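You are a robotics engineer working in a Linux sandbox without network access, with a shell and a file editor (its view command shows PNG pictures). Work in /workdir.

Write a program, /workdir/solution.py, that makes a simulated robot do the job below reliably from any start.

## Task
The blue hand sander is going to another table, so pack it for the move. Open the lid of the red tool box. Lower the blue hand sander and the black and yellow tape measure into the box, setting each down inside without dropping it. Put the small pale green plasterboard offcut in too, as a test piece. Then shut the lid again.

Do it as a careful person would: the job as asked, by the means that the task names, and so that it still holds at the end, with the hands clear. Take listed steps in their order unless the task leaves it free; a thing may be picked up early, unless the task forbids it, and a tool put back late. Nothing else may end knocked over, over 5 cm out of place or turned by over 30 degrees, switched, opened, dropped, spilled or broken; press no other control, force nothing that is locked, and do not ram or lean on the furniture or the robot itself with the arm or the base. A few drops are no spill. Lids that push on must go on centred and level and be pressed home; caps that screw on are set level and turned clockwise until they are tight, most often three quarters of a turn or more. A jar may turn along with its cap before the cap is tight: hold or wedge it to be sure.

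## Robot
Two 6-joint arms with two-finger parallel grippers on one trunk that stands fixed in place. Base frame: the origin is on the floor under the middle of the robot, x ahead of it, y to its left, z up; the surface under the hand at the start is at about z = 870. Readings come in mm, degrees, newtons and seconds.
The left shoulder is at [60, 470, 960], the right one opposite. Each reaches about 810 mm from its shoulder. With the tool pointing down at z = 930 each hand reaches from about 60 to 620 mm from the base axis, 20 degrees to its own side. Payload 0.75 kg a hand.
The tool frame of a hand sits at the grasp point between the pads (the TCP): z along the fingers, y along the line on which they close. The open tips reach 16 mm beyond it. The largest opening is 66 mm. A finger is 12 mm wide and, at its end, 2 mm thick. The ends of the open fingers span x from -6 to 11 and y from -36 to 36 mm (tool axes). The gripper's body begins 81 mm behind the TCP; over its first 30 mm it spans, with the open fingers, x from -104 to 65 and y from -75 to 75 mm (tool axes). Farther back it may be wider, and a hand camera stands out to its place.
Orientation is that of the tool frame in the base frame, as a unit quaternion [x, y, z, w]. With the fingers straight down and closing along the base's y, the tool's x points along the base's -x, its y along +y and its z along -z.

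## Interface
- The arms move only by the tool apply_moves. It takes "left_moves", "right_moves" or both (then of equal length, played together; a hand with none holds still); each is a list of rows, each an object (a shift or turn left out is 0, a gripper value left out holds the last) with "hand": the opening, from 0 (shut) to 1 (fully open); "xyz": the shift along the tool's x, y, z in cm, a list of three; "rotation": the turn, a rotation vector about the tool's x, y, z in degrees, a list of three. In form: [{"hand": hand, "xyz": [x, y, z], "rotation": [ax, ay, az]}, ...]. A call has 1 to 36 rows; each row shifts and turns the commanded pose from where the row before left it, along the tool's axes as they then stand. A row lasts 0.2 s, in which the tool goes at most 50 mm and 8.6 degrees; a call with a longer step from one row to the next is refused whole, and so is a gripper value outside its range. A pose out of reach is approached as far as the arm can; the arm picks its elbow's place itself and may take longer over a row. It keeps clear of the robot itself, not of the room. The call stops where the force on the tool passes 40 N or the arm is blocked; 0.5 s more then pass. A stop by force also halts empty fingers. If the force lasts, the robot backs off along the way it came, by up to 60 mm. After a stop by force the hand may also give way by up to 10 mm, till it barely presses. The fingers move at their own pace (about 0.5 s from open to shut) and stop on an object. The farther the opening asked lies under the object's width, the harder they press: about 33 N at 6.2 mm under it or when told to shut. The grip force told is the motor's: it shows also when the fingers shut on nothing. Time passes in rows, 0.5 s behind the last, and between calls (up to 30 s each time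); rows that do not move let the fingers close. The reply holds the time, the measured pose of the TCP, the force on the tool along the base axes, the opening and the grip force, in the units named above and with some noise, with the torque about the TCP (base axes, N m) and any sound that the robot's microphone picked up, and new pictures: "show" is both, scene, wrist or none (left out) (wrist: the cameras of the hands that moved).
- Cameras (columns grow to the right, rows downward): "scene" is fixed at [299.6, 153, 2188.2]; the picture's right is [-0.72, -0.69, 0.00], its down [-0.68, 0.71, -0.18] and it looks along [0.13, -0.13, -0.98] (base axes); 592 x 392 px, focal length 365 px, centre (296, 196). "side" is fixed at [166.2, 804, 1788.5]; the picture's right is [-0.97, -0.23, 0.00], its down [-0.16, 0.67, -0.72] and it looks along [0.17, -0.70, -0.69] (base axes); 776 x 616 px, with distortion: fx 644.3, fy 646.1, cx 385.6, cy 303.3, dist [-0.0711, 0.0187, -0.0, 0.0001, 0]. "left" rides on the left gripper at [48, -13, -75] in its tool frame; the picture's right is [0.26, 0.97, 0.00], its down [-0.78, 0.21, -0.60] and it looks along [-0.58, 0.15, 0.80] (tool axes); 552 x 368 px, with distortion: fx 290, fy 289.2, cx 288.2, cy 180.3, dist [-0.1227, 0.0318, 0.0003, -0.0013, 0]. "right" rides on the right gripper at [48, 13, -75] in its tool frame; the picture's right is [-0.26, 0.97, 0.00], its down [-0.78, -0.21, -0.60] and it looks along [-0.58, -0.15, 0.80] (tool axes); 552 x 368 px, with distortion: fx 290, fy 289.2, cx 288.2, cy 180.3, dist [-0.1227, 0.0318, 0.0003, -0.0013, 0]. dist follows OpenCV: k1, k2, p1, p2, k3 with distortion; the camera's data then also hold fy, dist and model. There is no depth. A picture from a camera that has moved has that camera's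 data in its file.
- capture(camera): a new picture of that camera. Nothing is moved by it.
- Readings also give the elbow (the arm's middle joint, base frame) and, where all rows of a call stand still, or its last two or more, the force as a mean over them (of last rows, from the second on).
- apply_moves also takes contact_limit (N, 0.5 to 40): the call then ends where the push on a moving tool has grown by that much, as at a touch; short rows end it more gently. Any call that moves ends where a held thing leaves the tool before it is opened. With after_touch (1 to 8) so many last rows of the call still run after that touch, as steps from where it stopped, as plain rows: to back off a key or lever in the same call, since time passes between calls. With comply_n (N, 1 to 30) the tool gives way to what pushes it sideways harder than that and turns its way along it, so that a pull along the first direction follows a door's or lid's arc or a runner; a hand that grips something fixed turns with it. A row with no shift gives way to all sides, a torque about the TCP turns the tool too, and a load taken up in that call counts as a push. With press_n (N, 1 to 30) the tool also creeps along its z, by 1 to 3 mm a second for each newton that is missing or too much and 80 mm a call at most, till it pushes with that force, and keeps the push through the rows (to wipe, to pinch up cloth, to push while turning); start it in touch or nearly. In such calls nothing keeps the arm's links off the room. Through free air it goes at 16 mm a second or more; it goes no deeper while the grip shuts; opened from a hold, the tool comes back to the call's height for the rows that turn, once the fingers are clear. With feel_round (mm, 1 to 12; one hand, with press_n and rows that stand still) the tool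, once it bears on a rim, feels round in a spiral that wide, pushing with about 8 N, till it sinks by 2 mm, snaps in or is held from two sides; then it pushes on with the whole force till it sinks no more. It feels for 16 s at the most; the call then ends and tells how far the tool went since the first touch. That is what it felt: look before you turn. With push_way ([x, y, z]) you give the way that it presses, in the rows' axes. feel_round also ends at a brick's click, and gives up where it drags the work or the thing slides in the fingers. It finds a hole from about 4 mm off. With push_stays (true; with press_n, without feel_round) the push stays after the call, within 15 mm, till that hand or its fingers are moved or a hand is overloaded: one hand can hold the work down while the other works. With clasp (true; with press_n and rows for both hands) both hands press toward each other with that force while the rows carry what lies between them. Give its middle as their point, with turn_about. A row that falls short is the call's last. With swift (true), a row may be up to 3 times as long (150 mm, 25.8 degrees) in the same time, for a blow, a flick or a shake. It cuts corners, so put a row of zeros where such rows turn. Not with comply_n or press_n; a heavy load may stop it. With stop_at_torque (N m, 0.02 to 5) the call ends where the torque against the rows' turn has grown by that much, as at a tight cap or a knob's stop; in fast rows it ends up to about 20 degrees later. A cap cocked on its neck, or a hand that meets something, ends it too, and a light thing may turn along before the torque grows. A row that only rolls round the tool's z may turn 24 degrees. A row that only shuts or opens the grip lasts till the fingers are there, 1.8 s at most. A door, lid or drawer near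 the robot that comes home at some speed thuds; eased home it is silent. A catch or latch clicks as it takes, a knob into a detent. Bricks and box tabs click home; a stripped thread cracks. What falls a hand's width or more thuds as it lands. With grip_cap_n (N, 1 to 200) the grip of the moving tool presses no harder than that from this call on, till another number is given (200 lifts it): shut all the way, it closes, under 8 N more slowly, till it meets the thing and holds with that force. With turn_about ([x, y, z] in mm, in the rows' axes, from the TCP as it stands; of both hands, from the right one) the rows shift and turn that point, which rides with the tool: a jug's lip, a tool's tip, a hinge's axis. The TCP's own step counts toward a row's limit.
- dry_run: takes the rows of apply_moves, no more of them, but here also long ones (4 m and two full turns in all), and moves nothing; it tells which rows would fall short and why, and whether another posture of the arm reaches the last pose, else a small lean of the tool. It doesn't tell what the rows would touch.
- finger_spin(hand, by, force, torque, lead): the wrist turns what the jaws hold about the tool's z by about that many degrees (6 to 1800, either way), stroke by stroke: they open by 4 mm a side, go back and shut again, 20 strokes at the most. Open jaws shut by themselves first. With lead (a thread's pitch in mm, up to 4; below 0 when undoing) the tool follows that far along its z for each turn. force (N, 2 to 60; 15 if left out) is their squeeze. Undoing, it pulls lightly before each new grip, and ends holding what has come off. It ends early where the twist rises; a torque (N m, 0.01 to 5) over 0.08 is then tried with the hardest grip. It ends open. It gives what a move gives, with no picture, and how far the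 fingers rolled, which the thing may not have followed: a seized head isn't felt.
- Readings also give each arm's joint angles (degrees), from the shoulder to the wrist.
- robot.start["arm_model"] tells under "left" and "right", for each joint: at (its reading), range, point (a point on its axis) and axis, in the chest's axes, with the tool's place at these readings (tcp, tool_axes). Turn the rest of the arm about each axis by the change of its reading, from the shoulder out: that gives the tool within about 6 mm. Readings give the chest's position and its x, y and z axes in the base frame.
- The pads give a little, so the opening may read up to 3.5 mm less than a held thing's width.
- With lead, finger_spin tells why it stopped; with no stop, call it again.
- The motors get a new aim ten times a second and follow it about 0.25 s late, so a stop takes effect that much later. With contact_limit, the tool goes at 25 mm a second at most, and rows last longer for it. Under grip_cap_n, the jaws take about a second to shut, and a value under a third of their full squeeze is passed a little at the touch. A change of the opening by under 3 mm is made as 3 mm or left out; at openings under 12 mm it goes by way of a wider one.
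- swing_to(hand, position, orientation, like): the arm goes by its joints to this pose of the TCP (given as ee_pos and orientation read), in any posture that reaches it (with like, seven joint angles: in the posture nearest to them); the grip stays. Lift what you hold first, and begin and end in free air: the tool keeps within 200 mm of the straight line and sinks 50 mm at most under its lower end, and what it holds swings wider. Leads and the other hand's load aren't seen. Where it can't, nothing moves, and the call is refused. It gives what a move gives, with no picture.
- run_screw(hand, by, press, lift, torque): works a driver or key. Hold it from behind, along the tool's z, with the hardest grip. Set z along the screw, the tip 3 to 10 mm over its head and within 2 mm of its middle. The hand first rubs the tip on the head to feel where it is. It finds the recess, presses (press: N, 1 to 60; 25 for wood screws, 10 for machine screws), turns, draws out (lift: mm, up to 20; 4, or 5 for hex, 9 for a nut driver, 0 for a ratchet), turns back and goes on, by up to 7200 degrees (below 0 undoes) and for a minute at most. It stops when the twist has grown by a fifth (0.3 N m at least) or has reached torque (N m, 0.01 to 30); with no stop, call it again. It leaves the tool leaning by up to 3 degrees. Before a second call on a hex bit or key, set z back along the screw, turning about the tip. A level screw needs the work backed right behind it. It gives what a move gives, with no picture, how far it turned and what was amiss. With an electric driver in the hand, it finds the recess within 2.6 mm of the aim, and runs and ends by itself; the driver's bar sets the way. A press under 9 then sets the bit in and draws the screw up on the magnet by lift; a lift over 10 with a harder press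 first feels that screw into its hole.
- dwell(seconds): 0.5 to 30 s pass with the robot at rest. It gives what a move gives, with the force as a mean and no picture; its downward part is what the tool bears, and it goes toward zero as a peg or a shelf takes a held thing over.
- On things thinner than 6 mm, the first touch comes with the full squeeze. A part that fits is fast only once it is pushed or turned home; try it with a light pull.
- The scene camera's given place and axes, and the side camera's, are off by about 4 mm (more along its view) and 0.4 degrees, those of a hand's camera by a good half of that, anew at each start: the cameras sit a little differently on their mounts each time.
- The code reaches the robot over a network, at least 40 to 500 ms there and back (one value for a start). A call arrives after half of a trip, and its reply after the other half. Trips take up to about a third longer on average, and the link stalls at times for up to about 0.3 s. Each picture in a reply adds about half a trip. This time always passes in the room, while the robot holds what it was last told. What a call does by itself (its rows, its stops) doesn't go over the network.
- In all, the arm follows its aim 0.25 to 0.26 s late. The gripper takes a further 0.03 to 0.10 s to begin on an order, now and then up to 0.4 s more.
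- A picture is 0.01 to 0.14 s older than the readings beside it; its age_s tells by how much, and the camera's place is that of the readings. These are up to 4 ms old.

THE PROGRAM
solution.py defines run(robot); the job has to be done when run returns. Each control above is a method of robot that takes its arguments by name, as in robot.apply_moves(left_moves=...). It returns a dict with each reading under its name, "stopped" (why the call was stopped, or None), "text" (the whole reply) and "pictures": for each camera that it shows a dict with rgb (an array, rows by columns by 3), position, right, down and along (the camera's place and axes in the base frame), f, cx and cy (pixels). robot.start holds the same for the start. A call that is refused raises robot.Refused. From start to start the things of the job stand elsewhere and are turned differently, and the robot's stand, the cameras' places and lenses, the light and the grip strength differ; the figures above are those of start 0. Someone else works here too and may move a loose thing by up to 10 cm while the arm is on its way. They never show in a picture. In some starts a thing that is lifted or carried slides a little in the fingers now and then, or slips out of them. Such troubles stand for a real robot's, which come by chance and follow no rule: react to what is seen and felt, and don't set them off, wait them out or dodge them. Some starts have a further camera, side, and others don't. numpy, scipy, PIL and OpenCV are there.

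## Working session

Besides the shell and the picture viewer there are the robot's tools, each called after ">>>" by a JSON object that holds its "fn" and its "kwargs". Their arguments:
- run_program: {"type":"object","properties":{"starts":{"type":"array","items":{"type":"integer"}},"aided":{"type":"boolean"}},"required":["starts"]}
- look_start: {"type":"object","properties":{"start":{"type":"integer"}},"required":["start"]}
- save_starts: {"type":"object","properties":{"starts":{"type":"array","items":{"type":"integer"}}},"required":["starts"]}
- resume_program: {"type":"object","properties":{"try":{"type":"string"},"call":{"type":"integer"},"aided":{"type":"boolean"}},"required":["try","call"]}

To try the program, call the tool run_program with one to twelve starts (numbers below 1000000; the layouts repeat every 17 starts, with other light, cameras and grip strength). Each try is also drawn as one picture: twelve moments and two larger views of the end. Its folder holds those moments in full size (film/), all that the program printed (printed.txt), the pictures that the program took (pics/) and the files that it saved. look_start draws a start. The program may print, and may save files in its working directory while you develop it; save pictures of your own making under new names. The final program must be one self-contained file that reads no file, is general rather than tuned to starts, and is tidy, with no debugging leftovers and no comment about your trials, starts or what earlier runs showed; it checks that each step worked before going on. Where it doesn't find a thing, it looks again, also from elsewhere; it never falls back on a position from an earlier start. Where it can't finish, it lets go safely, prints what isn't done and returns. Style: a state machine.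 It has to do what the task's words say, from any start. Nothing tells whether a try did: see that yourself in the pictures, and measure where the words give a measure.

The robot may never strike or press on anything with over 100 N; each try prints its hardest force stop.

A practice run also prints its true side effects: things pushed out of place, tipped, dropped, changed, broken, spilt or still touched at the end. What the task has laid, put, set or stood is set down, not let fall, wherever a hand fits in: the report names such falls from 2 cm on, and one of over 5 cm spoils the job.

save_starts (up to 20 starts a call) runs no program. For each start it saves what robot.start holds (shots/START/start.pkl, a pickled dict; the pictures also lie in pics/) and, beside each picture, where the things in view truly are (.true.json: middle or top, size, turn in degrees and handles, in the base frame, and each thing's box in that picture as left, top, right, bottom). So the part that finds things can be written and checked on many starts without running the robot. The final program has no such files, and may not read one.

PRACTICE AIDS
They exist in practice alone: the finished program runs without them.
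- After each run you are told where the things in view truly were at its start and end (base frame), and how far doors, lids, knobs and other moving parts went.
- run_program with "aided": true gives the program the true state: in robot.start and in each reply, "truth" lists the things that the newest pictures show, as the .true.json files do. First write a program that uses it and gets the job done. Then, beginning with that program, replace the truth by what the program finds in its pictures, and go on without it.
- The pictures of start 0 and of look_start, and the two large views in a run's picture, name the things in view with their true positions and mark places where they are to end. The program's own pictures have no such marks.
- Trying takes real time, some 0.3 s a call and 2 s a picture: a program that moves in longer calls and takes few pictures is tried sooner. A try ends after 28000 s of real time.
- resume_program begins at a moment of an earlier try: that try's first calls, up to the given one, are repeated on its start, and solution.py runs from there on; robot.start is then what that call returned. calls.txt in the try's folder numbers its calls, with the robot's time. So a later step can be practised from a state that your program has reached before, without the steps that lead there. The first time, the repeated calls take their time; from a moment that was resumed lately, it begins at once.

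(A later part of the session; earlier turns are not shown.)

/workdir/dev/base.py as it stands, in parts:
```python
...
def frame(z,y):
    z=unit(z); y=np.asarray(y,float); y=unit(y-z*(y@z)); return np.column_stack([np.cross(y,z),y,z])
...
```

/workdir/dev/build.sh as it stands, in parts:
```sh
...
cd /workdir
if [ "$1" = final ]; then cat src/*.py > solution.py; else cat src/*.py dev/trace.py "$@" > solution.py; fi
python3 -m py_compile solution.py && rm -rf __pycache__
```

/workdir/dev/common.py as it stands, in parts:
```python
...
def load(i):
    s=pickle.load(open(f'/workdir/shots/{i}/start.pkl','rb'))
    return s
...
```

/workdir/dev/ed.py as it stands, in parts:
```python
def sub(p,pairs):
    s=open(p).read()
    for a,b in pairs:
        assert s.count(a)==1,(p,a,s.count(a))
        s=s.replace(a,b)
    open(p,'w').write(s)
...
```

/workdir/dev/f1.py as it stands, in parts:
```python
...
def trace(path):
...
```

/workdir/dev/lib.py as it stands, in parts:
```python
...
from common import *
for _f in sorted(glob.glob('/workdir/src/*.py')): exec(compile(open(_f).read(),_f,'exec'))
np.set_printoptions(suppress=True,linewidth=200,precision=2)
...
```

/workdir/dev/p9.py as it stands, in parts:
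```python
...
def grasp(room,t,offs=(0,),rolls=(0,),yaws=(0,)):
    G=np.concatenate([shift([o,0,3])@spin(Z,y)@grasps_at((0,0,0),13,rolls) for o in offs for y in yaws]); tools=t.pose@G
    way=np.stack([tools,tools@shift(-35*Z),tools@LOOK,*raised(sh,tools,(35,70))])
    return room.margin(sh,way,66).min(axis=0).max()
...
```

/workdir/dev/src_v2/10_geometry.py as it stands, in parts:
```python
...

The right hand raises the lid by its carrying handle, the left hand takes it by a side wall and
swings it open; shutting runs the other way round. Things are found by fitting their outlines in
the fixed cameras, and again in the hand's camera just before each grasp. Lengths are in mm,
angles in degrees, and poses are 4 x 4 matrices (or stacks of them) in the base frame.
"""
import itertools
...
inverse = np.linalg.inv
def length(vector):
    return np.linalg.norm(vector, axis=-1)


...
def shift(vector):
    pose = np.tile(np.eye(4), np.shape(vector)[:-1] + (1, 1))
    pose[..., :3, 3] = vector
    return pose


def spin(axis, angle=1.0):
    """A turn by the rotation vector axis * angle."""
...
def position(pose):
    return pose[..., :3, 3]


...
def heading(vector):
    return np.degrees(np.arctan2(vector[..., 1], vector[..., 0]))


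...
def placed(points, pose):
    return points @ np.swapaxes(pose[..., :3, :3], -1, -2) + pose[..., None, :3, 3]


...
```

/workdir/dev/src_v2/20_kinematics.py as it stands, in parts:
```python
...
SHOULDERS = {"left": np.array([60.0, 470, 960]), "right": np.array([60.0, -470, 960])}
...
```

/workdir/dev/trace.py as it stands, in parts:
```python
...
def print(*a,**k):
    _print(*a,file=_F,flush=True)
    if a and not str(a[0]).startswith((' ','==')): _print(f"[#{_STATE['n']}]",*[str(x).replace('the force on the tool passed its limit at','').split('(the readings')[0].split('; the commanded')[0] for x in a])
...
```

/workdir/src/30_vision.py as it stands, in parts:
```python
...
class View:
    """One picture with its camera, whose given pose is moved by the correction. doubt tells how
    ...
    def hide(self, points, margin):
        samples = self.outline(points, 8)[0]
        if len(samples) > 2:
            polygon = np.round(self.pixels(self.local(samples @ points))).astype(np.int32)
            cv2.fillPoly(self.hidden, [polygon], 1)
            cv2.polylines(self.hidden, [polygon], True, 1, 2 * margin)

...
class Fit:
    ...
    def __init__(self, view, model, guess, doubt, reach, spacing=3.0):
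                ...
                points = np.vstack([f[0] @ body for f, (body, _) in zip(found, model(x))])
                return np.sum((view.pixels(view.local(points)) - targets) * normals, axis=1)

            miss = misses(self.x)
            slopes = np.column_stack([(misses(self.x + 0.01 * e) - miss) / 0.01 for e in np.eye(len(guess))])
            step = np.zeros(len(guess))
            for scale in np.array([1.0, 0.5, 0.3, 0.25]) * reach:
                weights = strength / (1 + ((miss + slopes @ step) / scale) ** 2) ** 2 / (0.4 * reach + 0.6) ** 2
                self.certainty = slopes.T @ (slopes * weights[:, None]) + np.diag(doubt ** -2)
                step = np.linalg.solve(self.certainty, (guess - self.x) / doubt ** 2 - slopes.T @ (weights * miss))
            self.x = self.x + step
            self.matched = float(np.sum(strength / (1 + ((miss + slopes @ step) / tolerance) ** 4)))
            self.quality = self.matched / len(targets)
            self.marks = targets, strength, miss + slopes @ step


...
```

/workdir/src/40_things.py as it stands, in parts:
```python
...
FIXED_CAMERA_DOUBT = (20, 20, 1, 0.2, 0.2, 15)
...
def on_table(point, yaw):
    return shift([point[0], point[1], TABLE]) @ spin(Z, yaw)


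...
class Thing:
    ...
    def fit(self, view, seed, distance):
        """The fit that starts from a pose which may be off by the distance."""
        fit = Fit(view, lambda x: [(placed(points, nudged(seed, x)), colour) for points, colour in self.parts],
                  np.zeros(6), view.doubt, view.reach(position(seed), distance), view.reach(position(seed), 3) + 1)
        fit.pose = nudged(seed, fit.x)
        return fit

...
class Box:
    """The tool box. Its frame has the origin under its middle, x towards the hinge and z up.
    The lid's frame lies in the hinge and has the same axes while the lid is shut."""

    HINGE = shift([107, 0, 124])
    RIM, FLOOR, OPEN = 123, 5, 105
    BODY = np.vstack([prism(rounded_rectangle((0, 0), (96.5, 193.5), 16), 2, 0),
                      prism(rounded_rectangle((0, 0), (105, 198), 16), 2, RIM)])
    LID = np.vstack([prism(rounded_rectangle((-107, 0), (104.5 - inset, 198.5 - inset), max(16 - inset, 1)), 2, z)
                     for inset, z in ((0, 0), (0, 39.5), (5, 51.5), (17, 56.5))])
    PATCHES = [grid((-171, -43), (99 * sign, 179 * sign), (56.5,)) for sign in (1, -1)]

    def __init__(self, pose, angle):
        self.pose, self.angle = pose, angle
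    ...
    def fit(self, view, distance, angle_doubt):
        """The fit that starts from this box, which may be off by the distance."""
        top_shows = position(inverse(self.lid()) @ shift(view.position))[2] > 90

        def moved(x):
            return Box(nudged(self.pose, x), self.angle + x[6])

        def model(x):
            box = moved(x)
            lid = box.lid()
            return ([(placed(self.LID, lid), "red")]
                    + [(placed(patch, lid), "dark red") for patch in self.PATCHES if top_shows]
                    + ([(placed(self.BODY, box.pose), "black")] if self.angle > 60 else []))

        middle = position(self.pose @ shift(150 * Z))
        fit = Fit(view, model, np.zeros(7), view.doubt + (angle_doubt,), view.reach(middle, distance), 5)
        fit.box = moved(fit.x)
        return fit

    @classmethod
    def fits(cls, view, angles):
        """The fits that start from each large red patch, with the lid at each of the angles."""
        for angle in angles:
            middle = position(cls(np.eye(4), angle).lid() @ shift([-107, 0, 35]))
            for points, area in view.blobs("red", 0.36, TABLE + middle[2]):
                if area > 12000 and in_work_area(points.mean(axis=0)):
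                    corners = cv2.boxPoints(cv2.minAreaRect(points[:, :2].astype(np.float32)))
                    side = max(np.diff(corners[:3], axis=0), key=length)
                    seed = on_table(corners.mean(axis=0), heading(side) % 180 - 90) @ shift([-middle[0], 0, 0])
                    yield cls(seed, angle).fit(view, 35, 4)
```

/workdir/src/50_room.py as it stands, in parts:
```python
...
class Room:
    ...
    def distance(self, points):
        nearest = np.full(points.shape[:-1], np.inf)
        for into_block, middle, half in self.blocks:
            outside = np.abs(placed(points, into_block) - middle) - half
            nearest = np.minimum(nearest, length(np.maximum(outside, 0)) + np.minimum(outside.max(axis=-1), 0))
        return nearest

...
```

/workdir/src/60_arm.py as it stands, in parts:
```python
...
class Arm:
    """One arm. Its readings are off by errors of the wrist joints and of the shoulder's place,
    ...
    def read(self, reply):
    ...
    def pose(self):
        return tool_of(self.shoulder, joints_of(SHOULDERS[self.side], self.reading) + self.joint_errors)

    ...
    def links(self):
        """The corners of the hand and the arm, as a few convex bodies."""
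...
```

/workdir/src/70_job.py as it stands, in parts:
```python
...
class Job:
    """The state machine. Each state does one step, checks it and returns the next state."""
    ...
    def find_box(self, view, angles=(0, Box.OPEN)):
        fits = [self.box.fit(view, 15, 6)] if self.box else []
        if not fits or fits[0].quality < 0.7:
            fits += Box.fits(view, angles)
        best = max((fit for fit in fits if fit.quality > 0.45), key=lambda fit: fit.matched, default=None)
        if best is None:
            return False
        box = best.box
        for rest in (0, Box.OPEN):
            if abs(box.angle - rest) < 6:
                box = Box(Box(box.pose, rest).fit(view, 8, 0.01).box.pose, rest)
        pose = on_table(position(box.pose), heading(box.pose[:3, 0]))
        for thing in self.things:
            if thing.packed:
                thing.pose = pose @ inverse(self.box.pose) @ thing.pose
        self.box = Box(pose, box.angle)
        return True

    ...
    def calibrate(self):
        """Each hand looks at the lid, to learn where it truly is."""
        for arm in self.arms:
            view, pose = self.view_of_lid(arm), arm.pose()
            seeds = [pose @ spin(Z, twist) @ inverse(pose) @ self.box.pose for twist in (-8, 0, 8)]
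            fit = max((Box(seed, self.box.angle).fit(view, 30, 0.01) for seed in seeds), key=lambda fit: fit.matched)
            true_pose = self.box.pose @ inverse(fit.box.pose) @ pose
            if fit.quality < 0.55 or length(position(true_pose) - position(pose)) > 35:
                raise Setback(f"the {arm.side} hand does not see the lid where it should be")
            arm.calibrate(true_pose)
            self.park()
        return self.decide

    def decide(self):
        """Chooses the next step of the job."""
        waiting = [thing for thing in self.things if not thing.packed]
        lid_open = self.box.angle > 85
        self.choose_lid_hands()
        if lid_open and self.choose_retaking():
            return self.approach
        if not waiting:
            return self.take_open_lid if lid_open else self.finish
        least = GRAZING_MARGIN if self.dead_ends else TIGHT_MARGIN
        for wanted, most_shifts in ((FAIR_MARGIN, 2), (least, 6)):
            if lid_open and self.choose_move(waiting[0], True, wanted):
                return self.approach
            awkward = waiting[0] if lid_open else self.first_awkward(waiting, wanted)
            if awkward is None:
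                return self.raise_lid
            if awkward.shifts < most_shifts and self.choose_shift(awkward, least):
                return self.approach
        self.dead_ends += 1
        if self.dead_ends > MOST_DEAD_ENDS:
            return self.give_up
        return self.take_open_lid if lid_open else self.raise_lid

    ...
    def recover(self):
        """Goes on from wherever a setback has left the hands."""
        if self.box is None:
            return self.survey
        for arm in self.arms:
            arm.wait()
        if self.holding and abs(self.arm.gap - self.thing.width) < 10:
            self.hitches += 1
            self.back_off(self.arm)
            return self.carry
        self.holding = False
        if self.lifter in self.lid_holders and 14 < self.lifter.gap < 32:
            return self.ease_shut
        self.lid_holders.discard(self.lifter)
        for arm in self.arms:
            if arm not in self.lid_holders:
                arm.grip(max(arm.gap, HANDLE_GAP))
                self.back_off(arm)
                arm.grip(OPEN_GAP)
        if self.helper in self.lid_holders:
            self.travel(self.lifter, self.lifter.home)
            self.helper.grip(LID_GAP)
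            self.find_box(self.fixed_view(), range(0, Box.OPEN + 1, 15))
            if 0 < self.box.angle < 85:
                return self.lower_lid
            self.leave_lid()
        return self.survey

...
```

```bash
cd /workdir/dev && pkill -f mc.py; cat > b1.py <<'EOF'
# dataset of scene views with the lid open: view, true box pose, state
from lib import *
import re
def nums(s): return [float(x) for x in re.findall(r'-?\d+\.?\d*(?:e-?\d+)?',s)]
B="fitter's tool box"
out=[]
for d in sorted(glob.glob('../runs/029_*')+glob.glob('../runs/03[1345]_*')):
    if not os.path.exists(d+'/log.pkl'): continue
    st,log=pickle.load(open(d+'/log.pkl','rb'))
    if 'truth' not in st: continue
    class R: start=st
    arms={s:Arm(R,s) for s in SHOULDERS}
    est={}
    for l in open(d+'/trace.txt'):
        if l.startswith('  calibrated'):
            s=l.split()[1]; v=nums(l); arms[s].shoulder=SHOULDERS[s]+v[:3]; arms[s].joint_errors=np.array(v[3:9])
        m=re.match(r'\s*#(\d+) box True (.*) q',l)
        if m: est[int(m.group(1))]=nums(m.group(2))
    n=0; state=''
    for m,k,r in log:
        if m=='state': state=k; continue
        n+=1
        for a in arms.values():
            if a.side+'_ee_pos' in r: a.read(r)
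        if m=='capture' and k['camera']=='scene' and n in est:
            t={x['name']:x for x in r['truth']}
            if B not in t: continue
            out.append(dict(run=d[8:],n=n,state=state,pic=r['pictures']['scene'],links=[l for a in arms.values() for l in a.links()],est=est[n],box=t[B],lid=t.get(B+' lid')))
pickle.dump(out,open('/tmp/boxes.pkl','wb')); print(len(out)); print(out[5]['box'],out[5]['lid'],out[5]['est'])
EOF
python3 b1.py; ls -la /tmp/boxes.pkl
```

```text
1011
{'name': "fitter's tool box", 'centre': [375.0, -103.0, 931.0], 'size': [400.0, 208.0, 123.0], 'yaw': -91.0, 'tilt': 0, 'foot_top_z': [870.0, 993.0]} {'name': "fitter's tool box lid", 'centre': [549.0, -107.0, 1087.0], 'handles': [[541.0, -106.0, 1199.0]], 'moves': 'turns', 'axis': [0.02, 1.0, 0.0], 'pivot': [481.0, -105.0, 994.0], 'now': 105.0, 'shut_open': [0.0, 105.0]} [378.0, -100.0, 870.0, -2.0, 105.0]
-rw-r--r-- 1 agent agent 707360873 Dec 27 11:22 /tmp/boxes.pkl
```

```bash
cd /workdir/dev && cat > b2.py <<'EOF'
from lib import *
from multiprocessing import Pool
D=pickle.load(open('/tmp/boxes.pkl','rb'))
def tp(o):
    b=o['box']; return on_table(b['centre'],(b['yaw']+180)%180-90)
jobs=[]; ref={}
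for i,o in enumerate(D):
    if o['lid'] is None or o['lid']['now']<104: continue
    e=on_table(o['est'][:2],o['est'][3])
    if o['state']=='survey': ref[o['run']]=inverse(tp(o))@e
    if o['run'] in ref: jobs.append((i,tp(o)@ref[o['run']]))
def old(box,view):
    fits=[box.fit(view,15,6)]
    if fits[0].quality<0.7: fits+=Box.fits(view,(105,))
    best=max((f for f in fits if f.quality>0.45),key=lambda f:f.matched,default=None)
    if best is None: return None
    b=best.box
    if abs(b.angle-105)<6: b=Box(Box(b.pose,105).fit(view,8,.01).box.pose,105)
    return b,best.quality
def new(box,view):
    fits=[box.fit(view,15,0.01)]
    if fits[0].quality<0.7: fits+=Box.fits(view,(105,))
    fits=[Box(f.box.pose,105).fit(view,15,.01) if f.box.angle>85 else f for f in fits]
    best=max((f for f in fits if f.quality>0.45),key=lambda f:f.matched,default=None)
    if best is None: return None
    return best.box,best.quality
def work(j):
    i,ref=j; o=D[i]; v=View(o['pic'],np.eye(4),FIXED_CAMERA_DOUBT)
    for l in o['links']: v.hide(l,1)
    rng=np.random.default_rng(i); prior=Box(shift(np.r_[rng.normal(0,4,2),0])@ref@spin(Z,rng.normal(0,.7)),105)
    res=[]
    for f in (old,new):
        r=f(prior,v)
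        res.append((999,0,0) if r is None else (length(placed(Box.BODY,on_table(position(r[0].pose),heading(r[0].pose[:3,0])))-placed(Box.BODY,ref)).max(),r[0].angle,r[1]))
    return res
with Pool(2) as p: R=np.array(p.map(work,jobs))
print(len(R))
for k in range(R.shape[1]): print(np.percentile(R[:,k,0],[50,90,99,100]),np.percentile(R[:,k,2],[0,1,10,50]))
for (i,_),r in zip(jobs,R):
    if r[:,0].max()>9: print(D[i]['run'],D[i]['n'],D[i]['state'],r.ravel())
EOF
time python3 b2.py
```

```text
680
[ 0.57  1.37  4.72 23.37] [0.62 0.65 0.68 0.72]
[0.57 1.37 3.79 9.14] [0.63 0.64 0.68 0.72]
031_start95 153 carry [  5.41 105.     0.67   9.14 105.     0.64]
035_start135 105 carry [ 23.37  95.89   0.71   2.29 105.     0.67]
035_start135 109 carry [ 23.37  95.88   0.72   2.21 105.     0.68]
035_start135 158 carry [ 22.85  95.86   0.66   1.91 105.     0.67]
035_start135 162 carry [ 22.78  95.86   0.66   1.76 105.     0.67]
real	0m37.220s
user	1m2.755s
sys	0m3.075s
```

```bash
cd /workdir/dev && cat > /tmp/e.py <<'EOF'
import sys; sys.path.insert(0,'/workdir/dev')
from ed import sub
sub('/workdir/src/40_things.py',[
('''        """The fit that starts from this box, which may be off by the distance."""
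''','''        """The fit that starts from this box, which may be off by the distance, and its lid by the doubt."""
'''),
('self.angle + x[6])','self.angle + angle_doubt * x[6])'),
('view.doubt + (angle_doubt,)','view.doubt + (1,)'),
('''    @classmethod
    def fits(''','''    def resting_fit(self, view, distance, angle_doubt):
        """Like fit, but a lid that is found near one of its stops is taken to rest on it."""
        fit = self.fit(view, distance, angle_doubt)
        if angle_doubt and not 6 < fit.box.angle < self.TIPS_OPEN:
            return Box(fit.box.pose, 0 if fit.box.angle <= 6 else self.OPEN).fit(view, 15, 0)
        return fit

    @classmethod
    def fits('''),
('yield cls(seed, angle).fit(view, 35, 4)','yield cls(seed, angle).resting_fit(view, 35, 4)'),
('RIM, FLOOR, OPEN = 123, 5, 105','RIM, FLOOR, TIPS_OPEN, OPEN = 123, 5, 85, 105'),
])
sub('/workdir/src/70_job.py',[
('''        fits = [self.box.fit(view, 15, 6)] if self.box else []
        if not fits or fits[0].quality < 0.7:
''','''        """Brings the box, and the things packed in it, up to date; tells whether the view shows it."""
        fits = [self.box.resting_fit(view, 15, 6)] if self.box else []
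        if self.box and self.box.angle in (0, Box.OPEN):
            fits.append(self.box.fit(view, 15, 0))
        if max(map(quality, fits), default=0) < 0.7:
'''),
('''        box = best.box
        for rest in (0, Box.OPEN):
            if abs(box.angle - rest) < 6:
                box = Box(Box(box.pose, rest).fit(view, 8, 0.01).box.pose, rest)
        pose = on_table(position(box.pose), heading(box.pose[:3, 0]))
''','''        pose = on_table(position(best.box.pose), heading(best.box.pose[:3, 0]))
'''),
('self.box = Box(pose, box.angle)\n        return True','self.box = Box(pose, best.box.angle)\n        return True'),
('.fit(view, 30, 0.01)','.fit(view, 30, 0)'),
('lid_open = self.box.angle > 85','lid_open = self.box.angle == Box.OPEN'),
('if 0 < self.box.angle < 85:','if 0 < self.box.angle < Box.TIPS_OPEN:'),
])
EOF
python3 /tmp/e.py; cat ed.py; grep -n "angle" ../src/70_job.py | grep -n "box.angle"
```

```text
def sub(p,pairs):
    s=open(p).read()
    for a,b in pairs:
        assert s.count(a)==1,(p,a,s.count(a))
        s=s.replace(a,b)
    open(p,'w').write(s)
def span(p,a,b=None):
    s=open(p).read(); i=s.index(a); return s[i:s.index(b,i)] if b else s[i:]
6:93:        if self.box and self.box.angle in (0, Box.OPEN):
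8:104:        self.box = Box(pose, best.box.angle)
10:122:        inside = [seed for seed in thing.seeds(view) if self.box.angle > 60 and self.box.covers(position(seed))]
11:144:        fit = max((Box(self.box.pose, self.box.angle + more).fit(view, 20, 3) for more in (-4, 0, 4)),
12:146:        seen, expected = (position(box.lid(fit.box.angle) @ self.handle_grip) for box in (fit.box, self.box))
13:149:        return Box(shift(seen - expected) @ self.box.pose, fit.box.angle)
15:182:        return Room(Box(self.box.pose, self.box.angle if angle is None else angle), blocks)
16:297:            fit = max((Box(seed, self.box.angle).fit(view, 30, 0) for seed in seeds), key=lambda fit: fit.matched)
17:308:        lid_open = self.box.angle == Box.OPEN
19:351:        before = box.angle
21:356:        self.box.angle = box.angle = lid_angle(box, hold, arm.pose())
22:359:        return box.angle - before
25:365:            rest = angle - box.angle
26:368:            self.swing_handle(box.angle + np.clip(rest, -5, 5), self.lifter.move)
28:372:        arm.move(*(under_lid(self.box, arm.sign, step) for step in steps(self.box.angle, angle, 3)), step=11)
29:374:        self.box.angle = angle
32:397:        for stage in np.array_split(steps(box.angle, angle, 3), 4):
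33:399:            box.angle = lid_angle(box, hold, arm.pose())
34:410:        if self.box.angle < HANDOVER_ANGLE - 4:
35:416:        angle = self.box.angle
37:419:        inside = under_lid(box, arm.sign, box.angle, ENTRY_DROP)
38:424:        arm.push(under_lid(box, arm.sign, box.angle, 8), step=6)
39:426:        if not self.find_box(self.fixed_view(), (0, HANDOVER_ANGLE)) or self.box.angle < 10:
40:432:        self.box.angle = HANDOVER_ANGLE
41:435:        if self.box.angle < 90:
42:437:        self.box.angle = Box.OPEN
44:469:            if "click" in arm.report or self.swing_handle(angle, arm.push) > -0.3 and box.angle < 2 and angle < 0:
45:471:        shut = "click" in arm.report or box.angle < 3
46:472:        self.box.angle = 0
47:621:            if 0 < self.box.angle < Box.TIPS_OPEN:
48:627:        if self.box.angle > 0:
49:656:        if self.box is None or self.box.angle > 0:
```

```bash
cd /workdir/dev && cat > b3.py <<'EOF'
from lib import *
from multiprocessing import Pool
D=pickle.load(open('/tmp/boxes.pkl','rb'))
def tp(o):
    b=o['box']; return on_table(b['centre'],(b['yaw']+180)%180-90)
jobs=[]; ref={}
for i,o in enumerate(D):
    if o['lid'] is None: continue
    e=on_table(o['est'][:2],o['est'][3]); first=o['run'] not in ref
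    if o['state']=='survey': ref[o['run']]=inverse(tp(o))@e
    jobs.append((i,tp(o)@ref[o['run']],first))
def work(j):
    i,ref,first=j; o=D[i]; v=View(o['pic'],np.eye(4),FIXED_CAMERA_DOUBT)
    for l in o['links']: v.hide(l,1)
    now=o['lid']['now']; a=0 if now<1 else 105 if now>104 else now-2
    rng=np.random.default_rng(i); prior=Box(shift(np.r_[rng.normal(0,4,2),0])@ref@spin(Z,rng.normal(0,.7)),a)
    j=Job.__new__(Job); j.box=None if first else prior; j.things=[]
    if not j.find_box(v): return 999,0,now
    return length(placed(Box.BODY,j.box.pose)-placed(Box.BODY,ref)).max(),j.box.angle,now
with Pool(2) as p: R=np.array(p.map(work,jobs))
for nm,m in (('shut',R[:,2]<1),('open',R[:,2]>104),('mid',(R[:,2]>=1)&(R[:,2]<=104))):
    print(nm,m.sum(),np.percentile(R[m,0],[50,90,99,100]),np.percentile(R[m,1]-R[m,2],[0,50,100]))
for (i,*_),r in zip(jobs,R):
    if r[0]>9: print(D[i]['run'],D[i]['n'],D[i]['state'],r.ravel())
EOF
time python3 b3.py
```

```text
shut 213 [0.49 0.68 0.84 1.09] [0. 0. 0.]
open 680 [0.58 1.37 3.92 9.2 ] [0. 0. 0.]
mid 118 [2.49 5.19 7.04 7.13] [-9.27  0.24  1.79]
031_start95 153 carry [  9.2 105.  105. ]
real	0m55.886s
user	1m37.863s
sys	0m2.775s
```

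```bash
cd /workdir/dev && cat > /tmp/e.py <<'EOF'
import sys; sys.path.insert(0,'/workdir/dev')
from ed import sub
sub('/workdir/src/30_vision.py',[("            self.marks = targets, strength, miss + slopes @ step\n",""),
("                self.certainty = slopes.T","                certainty = slopes.T"),("np.linalg.solve(self.certainty,","np.linalg.solve(certainty,")])
sub('/workdir/src/10_geometry.py',[('''The right hand raises the lid by its carrying handle, the left hand takes it by a side wall and
swings it open; shutting runs the other way round. Things are found by fitting their outlines in
the fixed cameras, and again in the hand's camera just before each grasp. Lengths are in mm,
angles in degrees, and poses are 4 x 4 matrices (or stacks of them) in the base frame.
''','''One hand raises the lid by its carrying handle, the other takes it over by a side wall and swings
it open; shutting runs the other way round. A thing that can't go straight into the box is first
set aside or drawn nearer. Things are found by fitting their outlines in the fixed cameras, and
again in the hand's camera just before each grasp. Lengths are in mm, angles in degrees, and poses
are 4 x 4 matrices (or stacks of them) in the base frame.
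''')])
sub('/workdir/dev/lib.py',[("exec(compile(open(_f).read(),_f,'exec'))","exec(compile(open(_f).read().replace('self.matched / len(targets)','self.matched / len(targets); self.marks = targets, strength, miss + slopes @ step; self.certainty = certainty'),_f,'exec'))")])
sub('/workdir/dev/build.sh',[('else cat src/*.py dev/trace.py "$@" > solution.py','else cat src/*.py dev/trace.py "$@" | sed "s|self.matched / len(targets)|&; self.marks = targets, strength, miss + slopes @ step|" > solution.py')])
EOF
python3 /tmp/e.py; ./build.sh; grep -n "marks = " ../solution.py
```

```text
244:        marks = np.arange(spacing / 2, lengths.sum(), spacing)
337:            self.quality = self.matched / len(targets); self.marks = targets, strength, miss + slopes @ step
```

>>> {"fn": "run_program", "kwargs": {"starts": [135,140,141,142,143,144,145,146,147,148,149,150], "aided": true}}

```text
start 135: the program ran to its end; ended at 341 s after 207 calls; force stops 0; side effects: none; picture: runs/036_start135/film.png
truly, at the start (base frame, mm): fitter's tool box lid middle [464.0, -73.0, 1037.0], turned to -0.0 degrees (shut 0.0, open 105.0); hand sander middle [503.0, 276.0, 911.0], turned 17.0 degrees; fitter's tool box middle [465.0, -73.0, 931.0], turned -88.0 degrees; tape measure middle [391.0, -465.0, 903.0], turned 0.0 degrees; plasterboard offcut middle [719.0, -457.0, 880.0], turned -62.0 degrees; steel pipe middle [577.0, 422.0, 902.0], turned -90.0 degrees
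truly, at the end (base frame, mm): fitter's tool box lid middle [471.0, -73.0, 1037.0], turned to -0.0 degrees (shut 0.0, open 105.0); hand sander middle [430.0, 9.0, 915.0], turned -88.0 degrees; fitter's tool box middle [472.0, -73.0, 931.0], turned -88.0 degrees; tape measure middle [507.0, -98.0, 907.0], turned 47.0 degrees; plasterboard offcut middle [458.0, -193.0, 880.0], turned 47.0 degrees; steel pipe middle [577.0, 422.0, 902.0], turned -90.0 degrees
truly, parts that move: fitter's tool box lid turns from 0 (shut) to 105 (open) degrees: -0 at the start, -0 to 105 on the way, -0 at the end
[#207] the sander, the tape measure and the offcut are in the box, and its lid is shut
drag raise_lid pick set_down pick set_down pick set_down take_open_lid finish t=341.3

start 140: the program ran to its end; ended at 430 s after 232 calls; force stops 0; side effects: none; picture: runs/036_start140/film.png
truly, at the start (base frame, mm): fitter's tool box lid middle [411.0, -89.0, 1037.0], turned to -0.0 degrees (shut 0.0, open 105.0); hand sander middle [391.0, 343.0, 911.0], turned -21.0 degrees; fitter's tool box middle [412.0, -89.0, 931.0], turned -87.0 degrees; tape measure middle [383.0, -456.0, 903.0], turned -154.0 degrees; plasterboard offcut middle [624.0, -307.0, 880.0], turned -107.0 degrees; steel pipe middle [527.0, 472.0, 902.0], turned -90.0 degrees
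truly, at the end (base frame, mm): fitter's tool box lid middle [421.0, -78.0, 1037.0], turned to -0.0 degrees (shut 0.0, open 105.0); hand sander middle [386.0, -7.0, 915.0], turned -86.0 degrees; fitter's tool box middle [422.0, -78.0, 931.0], turned -86.0 degrees; tape measure middle [463.0, -103.0, 907.0], turned -132.0 degrees; plasterboard offcut middle [417.0, -194.0, 880.0], turned -117.0 degrees; steel pipe middle [527.0, 472.0, 902.0], turned -90.0 degrees
truly, parts that move: fitter's tool box lid turns from 0 (shut) to 105 (open) degrees: -0 at the start, -0 to 105 on the way, -0 at the end
[#99] slid True q0.60 m63 x[ 7.2 -1.9 -1.  -0.5 -4.6  1.1]
[#232] the sander, the tape measure and the offcut are in the box, and its lid is shut
pick set_down raise_lid pick set_down pick set_down pick set_down take_open_lid finish t=429.4

start 141: the program ran to its end; ended at 474 s after 302 calls; force stops 0; side effects: none; picture: runs/036_start141/film.png
truly, at the start (base frame, mm): fitter's tool box lid middle [438.0, -90.0, 1037.0], turned to -0.0 degrees (shut 0.0, open 105.0); hand sander middle [417.0, 277.0, 911.0], turned 139.0 degrees; fitter's tool box middle [439.0, -90.0, 931.0], turned -79.0 degrees; tape measure middle [542.0, -366.0, 903.0], turned -41.0 degrees; plasterboard offcut middle [665.0, -301.0, 880.0], turned 2.0 degrees; steel pipe middle [527.0, 472.0, 902.0], turned -90.0 degrees
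truly, at the end (base frame, mm): fitter's tool box lid middle [440.0, -80.0, 1037.0], turned to -0.0 degrees (shut 0.0, open 105.0); hand sander middle [400.0, 1.0, 915.0], turned 102.0 degrees; fitter's tool box middle [441.0, -79.0, 931.0], turned -79.0 degrees; tape measure middle [486.0, -107.0, 907.0], turned 55.0 degrees; plasterboard offcut middle [450.0, -195.0, 880.0], turned 71.0 degrees; steel pipe middle [527.0, 472.0, 902.0], turned -90.0 degrees
truly, parts that move: fitter's tool box lid turns from 0 (shut) to 105 (open) degrees: -0 at the start, -0 to 105 on the way, -0 at the end
[#141] approach: the hand sander is not where it was expected
[#302] the sander, the tape measure and the offcut are in the box, and its lid is shut
pick set_down drag pick set_down raise_lid recover pick set_down pick set_down pick set_down take_open_lid finish t=473.7

start 142: the program ran to its end; ended at 412 s after 222 calls; force stops 0; side effects: none; picture: runs/036_start142/film.png
truly, at the start (base frame, mm): fitter's tool box lid middle [469.0, -70.0, 1037.0], turned to -0.0 degrees (shut 0.0, open 105.0); hand sander middle [442.0, 225.0, 911.0], turned -16.0 degrees; fitter's tool box middle [470.0, -70.0, 931.0], turned -90.0 degrees; tape measure middle [442.0, -454.0, 903.0], turned -83.0 degrees; plasterboard offcut middle [639.0, -328.0, 880.0], turned -7.0 degrees; steel pipe middle [527.0, 472.0, 902.0], turned -90.0 degrees
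truly, at the end (base frame, mm): fitter's tool box lid middle [474.0, -71.0, 1037.0], turned to -0.0 degrees (shut 0.0, open 105.0); hand sander middle [441.0, 13.0, 915.0], turned -90.0 degrees; fitter's tool box middle [475.0, -71.0, 931.0], turned -90.0 degrees; tape measure middle [515.0, -99.0, 907.0], turned 45.0 degrees; plasterboard offcut middle [462.0, -181.0, 880.0], turned 45.0 degrees; steel pipe middle [527.0, 472.0, 902.0], turned -90.0 degrees
truly, parts that move: fitter's tool box lid turns from 0 (shut) to 105 (open) degrees: -0 at the start, -0 to 105 on the way, -0 at the end
[#222] the sander, the tape measure and the offcut are in the box, and its lid is shut
drag raise_lid pick set_down pick set_down pick set_down take_open_lid finish t=411.2

start 143: the program ran to its end; ended at 347 s after 218 calls; force stops 0; side effects: none; picture: runs/036_start143/film.png
truly, at the start (base frame, mm): fitter's tool box lid middle [372.0, -100.0, 1037.0], turned to -0.0 degrees (shut 0.0, open 105.0); hand sander middle [359.0, 277.0, 911.0], turned 45.0 degrees; fitter's tool box middle [373.0, -100.0, 931.0], turned -89.0 degrees; tape measure middle [293.0, -348.0, 903.0], turned 26.0 degrees; plasterboard offcut middle [650.0, -468.0, 880.0], turned 27.0 degrees; steel pipe middle [477.0, 472.0, 902.0], turned -90.0 degrees
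truly, at the end (base frame, mm): fitter's tool box lid middle [374.0, -99.0, 1037.0], turned to -0.0 degrees (shut 0.0, open 105.0); hand sander middle [340.0, -16.0, 915.0], turned -91.0 degrees; fitter's tool box middle [375.0, -99.0, 931.0], turned -91.0 degrees; tape measure middle [416.0, -133.0, 907.0], turned 56.0 degrees; plasterboard offcut middle [371.0, -237.0, 880.0], turned -92.0 degrees; steel pipe middle [477.0, 472.0, 902.0], turned -90.0 degrees
truly, parts that move: fitter's tool box lid turns from 0 (shut) to 105 (open) degrees: -0 at the start, -0 to 105 on the way, -0 at the end
[#218] the sander, the tape measure and the offcut are in the box, and its lid is shut
raise_lid pick set_down pick set_down pick set_down take_open_lid finish t=346.8

start 144: the program ran to its end; ended at 437 s after 247 calls; force stops 0; side effects: none; picture: runs/036_start144/film.png
truly, at the start (base frame, mm): fitter's tool box lid middle [401.0, -1.0, 1037.0], turned to -0.0 degrees (shut 0.0, open 105.0); hand sander middle [395.0, 401.0, 911.0], turned -62.0 degrees; fitter's tool box middle [402.0, -1.0, 931.0], turned -81.0 degrees; tape measure middle [493.0, -399.0, 903.0], turned -18.0 degrees; plasterboard offcut middle [654.0, -355.0, 880.0], turned -46.0 degrees; steel pipe middle [527.0, 572.0, 902.0], turned -90.0 degrees
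truly, at the end (base frame, mm): fitter's tool box lid middle [403.0, -1.0, 1037.0], turned to -0.0 degrees (shut 0.0, open 105.0); hand sander middle [351.0, 81.0, 915.0], turned -80.0 degrees; fitter's tool box middle [404.0, -1.0, 931.0], turned -80.0 degrees; tape measure middle [444.0, -25.0, 907.0], turned 56.0 degrees; plasterboard offcut middle [409.0, -123.0, 880.0], turned 54.0 degrees; steel pipe middle [527.0, 572.0, 902.0], turned -90.0 degrees
truly, parts that move: fitter's tool box lid turns from 0 (shut) to 105 (open) degrees: -0 at the start, -0 to 105 on the way, -0 at the end
[#154] pick: the plasterboard offcut has moved
[#247] the sander, the tape measure and the offcut are in the box, and its lid is shut
pick set_down raise_lid pick set_down pick set_down pick recover pick set_down take_open_lid finish t=436.7

start 145: the program ran to its end; ended at 402 s after 245 calls; force stops 0; side effects: none; picture: runs/036_start145/film.png
truly, at the start (base frame, mm): fitter's tool box lid middle [370.0, -119.0, 1037.0], turned to -0.0 degrees (shut 0.0, open 105.0); hand sander middle [388.0, 211.0, 911.0], turned -172.0 degrees; fitter's tool box middle [371.0, -119.0, 931.0], turned -104.0 degrees; tape measure middle [326.0, -495.0, 903.0], turned -92.0 degrees; plasterboard offcut middle [598.0, -311.0, 880.0], turned 77.0 degrees; steel pipe middle [477.0, 472.0, 902.0], turned -90.0 degrees
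truly, at the end (base frame, mm): fitter's tool box lid middle [379.0, -121.0, 1037.0], turned to -0.0 degrees (shut 0.0, open 105.0); hand sander middle [370.0, -34.0, 915.0], turned -105.0 degrees; fitter's tool box middle [380.0, -121.0, 931.0], turned -105.0 degrees; tape measure middle [418.0, -161.0, 907.0], turned 29.0 degrees; plasterboard offcut middle [339.0, -231.0, 880.0], turned 43.0 degrees; steel pipe middle [477.0, 472.0, 902.0], turned -90.0 degrees
truly, parts that move: fitter's tool box lid turns from 0 (shut) to 105 (open) degrees: -0 at the start, -0 to 105 on the way, -0 at the end
[#245] the sander, the tape measure and the offcut are in the box, and its lid is shut
pick set_down raise_lid pick set_down pick set_down pick set_down take_open_lid finish t=401.6

start 146: the program ran to its end; ended at 391 s after 223 calls; force stops 0; side effects: none; picture: runs/036_start146/film.png
truly, at the start (base frame, mm): fitter's tool box lid middle [437.0, -44.0, 1037.0], turned to -0.0 degrees (shut 0.0, open 105.0); hand sander middle [500.0, 284.0, 911.0], turned -50.0 degrees; fitter's tool box middle [438.0, -44.0, 931.0], turned -102.0 degrees; tape measure middle [400.0, -341.0, 903.0], turned 55.0 degrees; plasterboard offcut middle [651.0, -441.0, 880.0], turned 75.0 degrees; steel pipe middle [577.0, 472.0, 902.0], turned -90.0 degrees
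truly, at the end (base frame, mm): fitter's tool box lid middle [442.0, -44.0, 1037.0], turned to -0.0 degrees (shut 0.0, open 105.0); hand sander middle [429.0, 45.0, 915.0], turned -102.0 degrees; fitter's tool box middle [443.0, -45.0, 931.0], turned -102.0 degrees; tape measure middle [476.0, -76.0, 907.0], turned 32.0 degrees; plasterboard offcut middle [407.0, -153.0, 880.0], turned 47.0 degrees; steel pipe middle [577.0, 472.0, 902.0], turned -90.0 degrees
truly, parts that move: fitter's tool box lid turns from 0 (shut) to 105 (open) degrees: -0 at the start, -0 to 105 on the way, -0 at the end
[#223] the sander, the tape measure and the offcut are in the box, and its lid is shut
pick set_down raise_lid pick set_down pick set_down pick set_down take_open_lid finish t=390.2

start 147: the program ran to its end; ended at 322 s after 194 calls; force stops 0; side effects: none; picture: runs/036_start147/film.png
truly, at the start (base frame, mm): fitter's tool box lid middle [393.0, -76.0, 1037.0], turned to -0.0 degrees (shut 0.0, open 105.0); hand sander middle [454.0, 261.0, 911.0], turned -109.0 degrees; fitter's tool box middle [394.0, -76.0, 931.0], turned -91.0 degrees; tape measure middle [309.0, -413.0, 903.0], turned 26.0 degrees; plasterboard offcut middle [644.0, -341.0, 880.0], turned -130.0 degrees; steel pipe middle [477.0, 472.0, 902.0], turned -90.0 degrees
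truly, at the end (base frame, mm): fitter's tool box lid middle [397.0, -72.0, 1037.0], turned to -0.0 degrees (shut 0.0, open 105.0); hand sander middle [367.0, 14.0, 915.0], turned -92.0 degrees; fitter's tool box middle [398.0, -72.0, 931.0], turned -92.0 degrees; tape measure middle [436.0, -99.0, 907.0], turned 42.0 degrees; plasterboard offcut middle [413.0, -201.0, 880.0], turned 103.0 degrees; steel pipe middle [477.0, 472.0, 902.0], turned -90.0 degrees
truly, parts that move: fitter's tool box lid turns from 0 (shut) to 105 (open) degrees: -0 at the start, -0 to 105 on the way, -0 at the end
[#194] the sander, the tape measure and the offcut are in the box, and its lid is shut
raise_lid pick set_down pick set_down pick set_down take_open_lid finish t=322.2

start 148: the program ran to its end; ended at 442 s after 240 calls; force stops 0; side effects: none; picture: runs/036_start148/film.png
truly, at the start (base frame, mm): fitter's tool box lid middle [415.0, 44.0, 1037.0], turned to -0.0 degrees (shut 0.0, open 105.0); hand sander middle [475.0, 380.0, 911.0], turned -119.0 degrees; fitter's tool box middle [416.0, 44.0, 931.0], turned -84.0 degrees; tape measure middle [438.0, -367.0, 903.0], turned -114.0 degrees; plasterboard offcut middle [614.0, -282.0, 880.0], turned -144.0 degrees; steel pipe middle [527.0, 572.0, 902.0], turned -90.0 degrees
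truly, at the end (base frame, mm): fitter's tool box lid middle [418.0, 45.0, 1037.0], turned to -0.0 degrees (shut 0.0, open 105.0); hand sander middle [372.0, 124.0, 915.0], turned 97.0 degrees; fitter's tool box middle [419.0, 45.0, 931.0], turned -83.0 degrees; tape measure middle [463.0, 19.0, 907.0], turned -114.0 degrees; plasterboard offcut middle [410.0, -72.0, 880.0], turned -128.0 degrees; steel pipe middle [527.0, 572.0, 902.0], turned -90.0 degrees
truly, parts that move: fitter's tool box lid turns from 0 (shut) to 105 (open) degrees: -0 at the start, -0 to 105 on the way, -0 at the end
[#240] the sander, the tape measure and the offcut are in the box, and its lid is shut
pick set_down raise_lid pick set_down pick set_down pick set_down take_open_lid finish t=441.8

start 149: the program ran to its end; ended at 440 s after 227 calls; force stops 0; side effects: none; picture: runs/036_start149/film.png
truly, at the start (base frame, mm): fitter's tool box lid middle [361.0, -42.0, 1037.0], turned to -0.0 degrees (shut 0.0, open 105.0); hand sander middle [433.0, 289.0, 911.0], turned 38.0 degrees; fitter's tool box middle [362.0, -42.0, 931.0], turned -84.0 degrees; tape measure middle [552.0, -418.0, 903.0], turned -109.0 degrees; plasterboard offcut middle [724.0, -358.0, 880.0], turned 158.0 degrees; steel pipe middle [527.0, 472.0, 902.0], turned -90.0 degrees
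truly, at the end (base frame, mm): fitter's tool box lid middle [376.0, -27.0, 1037.0], turned to -0.0 degrees (shut 0.0, open 105.0); hand sander middle [341.0, 60.0, 915.0], turned -83.0 degrees; fitter's tool box middle [378.0, -27.0, 931.0], turned -84.0 degrees; tape measure middle [424.0, -47.0, 907.0], turned -130.0 degrees; plasterboard offcut middle [381.0, -143.0, 880.0], turned -114.0 degrees; steel pipe middle [527.0, 472.0, 902.0], turned -90.0 degrees
truly, parts that move: fitter's tool box lid turns from 0 (shut) to 105 (open) degrees: -0 at the start, -0 to 105 on the way, -0 at the end
[#227] the sander, the tape measure and the offcut are in the box, and its lid is shut
pick set_down raise_lid pick set_down pick set_down pick set_down take_open_lid finish t=438.8

start 150: the program ran to its end; ended at 412 s after 230 calls; force stops 0; side effects: none; picture: runs/036_start150/film.png
truly, at the start (base frame, mm): fitter's tool box lid middle [385.0, -16.0, 1037.0], turned to -0.0 degrees (shut 0.0, open 105.0); hand sander middle [480.0, 327.0, 911.0], turned -92.0 degrees; fitter's tool box middle [386.0, -16.0, 931.0], turned -97.0 degrees; tape measure middle [501.0, -391.0, 903.0], turned -118.0 degrees; plasterboard offcut middle [665.0, -495.0, 880.0], turned 116.0 degrees; steel pipe middle [527.0, 472.0, 902.0], turned -90.0 degrees
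truly, at the end (base frame, mm): fitter's tool box lid middle [394.0, -21.0, 1037.0], turned to -0.0 degrees (shut 0.0, open 105.0); hand sander middle [377.0, 72.0, 915.0], turned -99.0 degrees; fitter's tool box middle [395.0, -21.0, 931.0], turned -99.0 degrees; tape measure middle [437.0, -49.0, 907.0], turned -144.0 degrees; plasterboard offcut middle [368.0, -135.0, 880.0], turned -129.0 degrees; steel pipe middle [527.0, 472.0, 902.0], turned -90.0 degrees
truly, parts that move: fitter's tool box lid turns from 0 (shut) to 105 (open) degrees: -0 at the start, -0 to 105 on the way, -0 at the end
[#230] the sander, the tape measure and the offcut are in the box, and its lid is shut
pick set_down raise_lid pick set_down pick set_down pick set_down take_open_lid finish t=411.8
```

```bash
cd /workdir && python3 dev/audit.py 'runs/036*'
```

```text
036_start141 #44 drag offcut tilt 30
036_start150 #27 carry offcut tilt 29
12 runs; box shift [ 6. 14. 22.]
```

View /workdir/runs/036_start141/film.png

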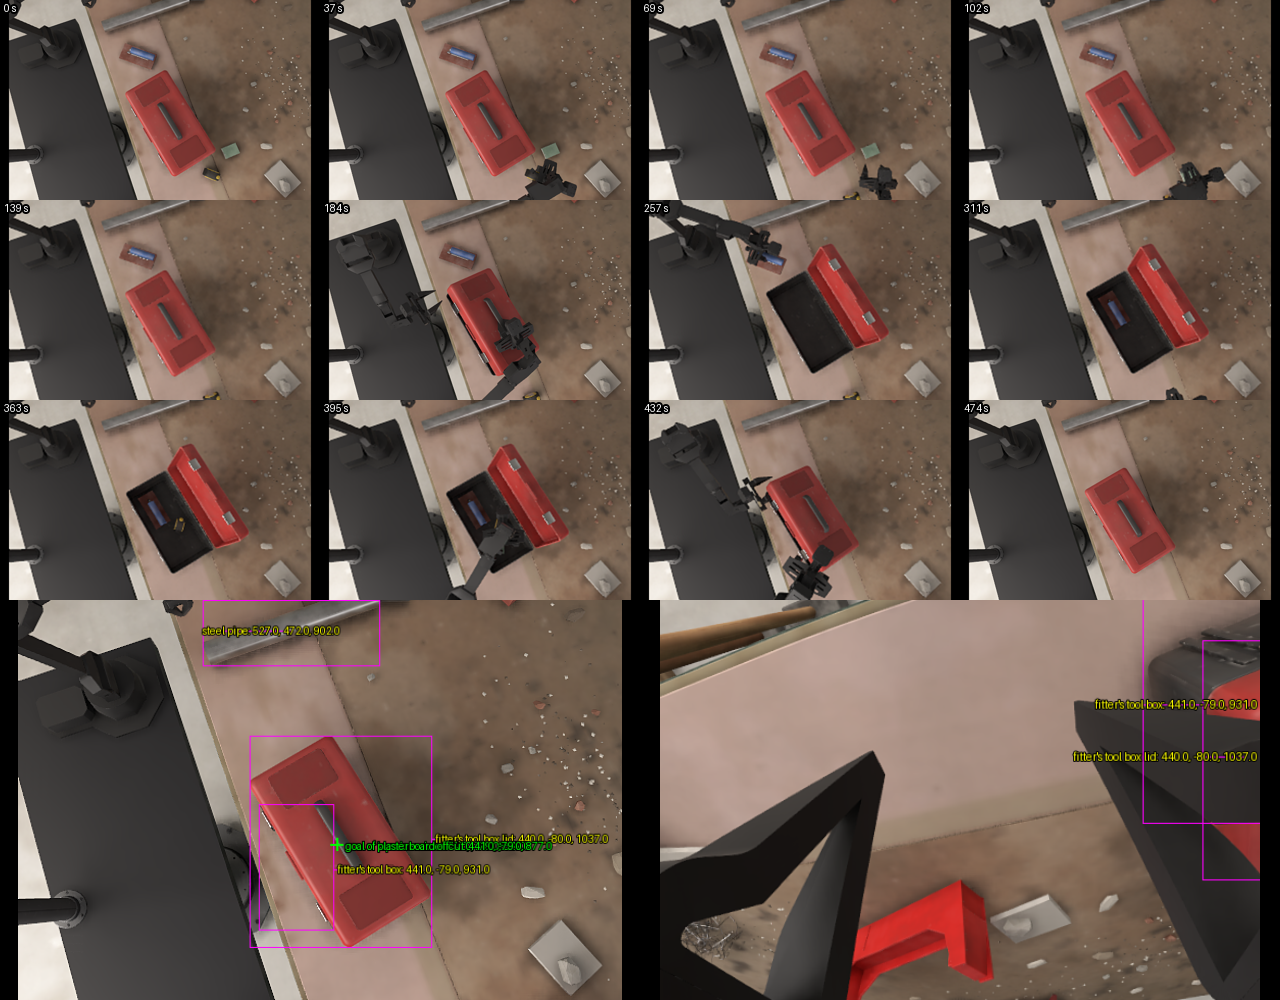

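```bash
cd /workdir/dev && cat mc.py
```

```text
# mc.py MODE N [seeds] : offline rehearsal of Job.decide. MODE: lay (17 layouts + noise), mov (+ one thing moved), rnd (random layouts), rmov
import os; os.environ['OMP_NUM_THREADS']='1'; os.environ['OPENBLAS_NUM_THREADS']='1'
from lib import *
import time,multiprocessing as mp,collections
START=load(0)
SCENE=View(START['pictures']['scene'],np.eye(4),FIXED_CAMERA_DOUBT); SCENE.hidden[:]=1
class R:
    start=START
    class Refused(Exception): pass
def gap(box,things,t,pose):
    room=Room(Box(box.pose,0),[(o.pose,lo,hi) for o in things if o is not t and o.pose is not None and not o.packed for lo,hi in o.blocks])
    if box.covers(position(pose)): return -1
    return room.distance(placed(t.corners(),pose)).min()
def setup(mode,seed):
    g=np.random.default_rng(seed); j=Job(R); j.scene=SCENE
    for a in j.arms: a.calibrated=True; a.shoulder=a.shoulder+g.normal(0,5,3)
    if mode in('lay','mov'):
        tr=truth(seed%17); b=truebox(tr); j.box=Box(shift([*g.normal(0,3,2),0])@turned(b,spin(Z,g.normal(0,.5))),0)
        for t in j.things:
            p=truepose(tr[t.name]); t.pose=on_table(position(p)[:2]+g.normal(0,3,2),heading(p[:3,0])+g.normal(0,3))
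    else:
        j.box=Box(on_table((g.uniform(360,472),g.uniform(-120,48)),g.uniform(-20,20)),0)
        for t,(xs,ys) in zip(j.things,(((355,505),(205,425)),((290,555),(-497,-298)),((590,726),(-497,-280)))):
            while True:
                t.pose=on_table((g.uniform(*xs),g.uniform(*ys)),g.uniform(0,360))
                if gap(j.box,j.things,t,t.pose)>22: break
    return g,j
def one(a):
    mode,seed,verbose=a
    g,j=setup(mode,seed); log=[]; ms=[]; t0=time.time()
    txt=f"box {position(j.box.pose)[:2].round()} {heading(j.box.pose[:3,0]):.0f} "+' '.join(f"{position(t.pose)[:2].round()} {heading(t.pose[:3,0]):.0f}" for t in j.things)
    victim=j.things[g.integers(3)] if 'mov' in mode else None; delay=g.integers(2) if victim and victim.flat else 0
    res='LOOP'
    for step in range(30):
        try: s=j.decide().__name__
        except Setback as e: log.append('setback'); continue
        if s=='finish': res='ok'; break
        if s=='give_up': res='GIVEUP'; break
        if s in('raise_lid','take_open_lid'):
            j.box=Box(shift([*g.normal(0,4,2),0])@turned(j.box.pose,spin(Z,g.normal(0,.7))) if not any(t.packed for t in j.things) else j.box.pose,105 if s=='raise_lid' else 0); log.append('open' if s=='raise_lid' else 'shut'); continue
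        t,arm=j.thing,j.arm; k=t.name.split()[-1][0].replace('m','t')
        if t is victim and (delay==0 or j.into_box):
            victim=None
            for _ in range(100):
                p=shift(spin(Z,g.uniform(0,360))[:3,0]*g.uniform(50,100))@turned(t.pose,spin(Z,g.uniform(-10,10)))
                if gap(j.box,j.things,t,p)>25 and position(p)[0]>290 and position(p)[0]<800: break
            t.pose=p; log.append(f'MOVED{k}{position(p)[:2].round().astype(int)}'); continue
        if t is victim: delay-=1
        tool=t.pose@j.grasp
        look=tool@LOOK if j.pull is None else look_pose(position(t.pose),tool)
        if free_way(arm.shoulder,j.room(arm),arm.home,look,66,None) is None: log.append('NOWAY1')
        if j.pull is not None:
            t.pose=shift(j.pull*(1-22/length(j.pull)))@turned(t.pose,spin(Z,g.uniform(-15,15))); log.append(f'drag{k}{length(j.pull):.0f}'); t.shifts+=1; continue
        room=j.room(arm,t); m1=room.margin(arm.shoulder,tool,t.opening)
        hold=j.grasp
        end=j.spot@hold; m2=room.margin(arm.shoulder,end,t.width+RELEASE_PLAY); ms+=[m1,m2]
        if free_way(arm.shoulder,room,raised(arm.shoulder,tool,(LIFT_HEIGHT,))[0],way_in(arm.shoulder,end)[0 if j.into_box else -3],t.width,placed(t.corners(),inverse(hold))) is None: log.append('NOWAY2')
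        t.pose,t.packed=j.spot,j.into_box; t.shifts+=1
        if not j.into_box: t.pose=shift([*g.normal(0,3,2),0])@t.pose
        if free_way(arm.shoulder,j.room(arm),way_out(arm.shoulder,end)[-1 if j.into_box else 2],arm.home,66,None) is None: log.append('NOWAY3')
        log.append(f"{'P' if j.into_box else 'stage'}{k}({m1:.0f},{m2:.0f}{',tip' if t.tipping(j.grasp) and abs(t.tipping(j.grasp))>1 else ''})")
    if res=='ok' and any('NOWAY' in l for l in log): res='noway'
    return seed,res,min(ms or [0]),log,txt,time.time()-t0
if __name__=='__main__':
    mode=sys.argv[1]; seeds=eval(sys.argv[2]); seeds=range(seeds) if isinstance(seeds,int) else seeds
    with mp.Pool(2) as P: Rs=P.map(one,[(mode,s,0) for s in seeds],1)
    for seed,res,m,log,txt,dt in Rs:
        if res!='ok' or len(Rs)<=20 or len(log)>8 or m<10 or 'tip' in ''.join(log): print(seed,res,txt,' '.join(log[:14]))
    print(collections.Counter(r[1] for r in Rs),'margins',np.percentile([r[2] for r in Rs],[0,5,25,50]).round(),'time',np.mean([r[5] for r in Rs]).round(1))
    print(collections.Counter(l[:6] if l.startswith('stage') else l[:4] for r in Rs if r[1]=='ok' for l in r[3] if l[0] not in 'PM'))
```

```bash
cd /workdir/dev && (nohup sh -c 'python3 mc.py mov 300 > /tmp/mc_mov.txt 2>&1; python3 mc.py rmov 300 > /tmp/mc_rmov.txt 2>&1' >/dev/null 2>&1 &); sleep 1; echo started
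```

```text
started
```

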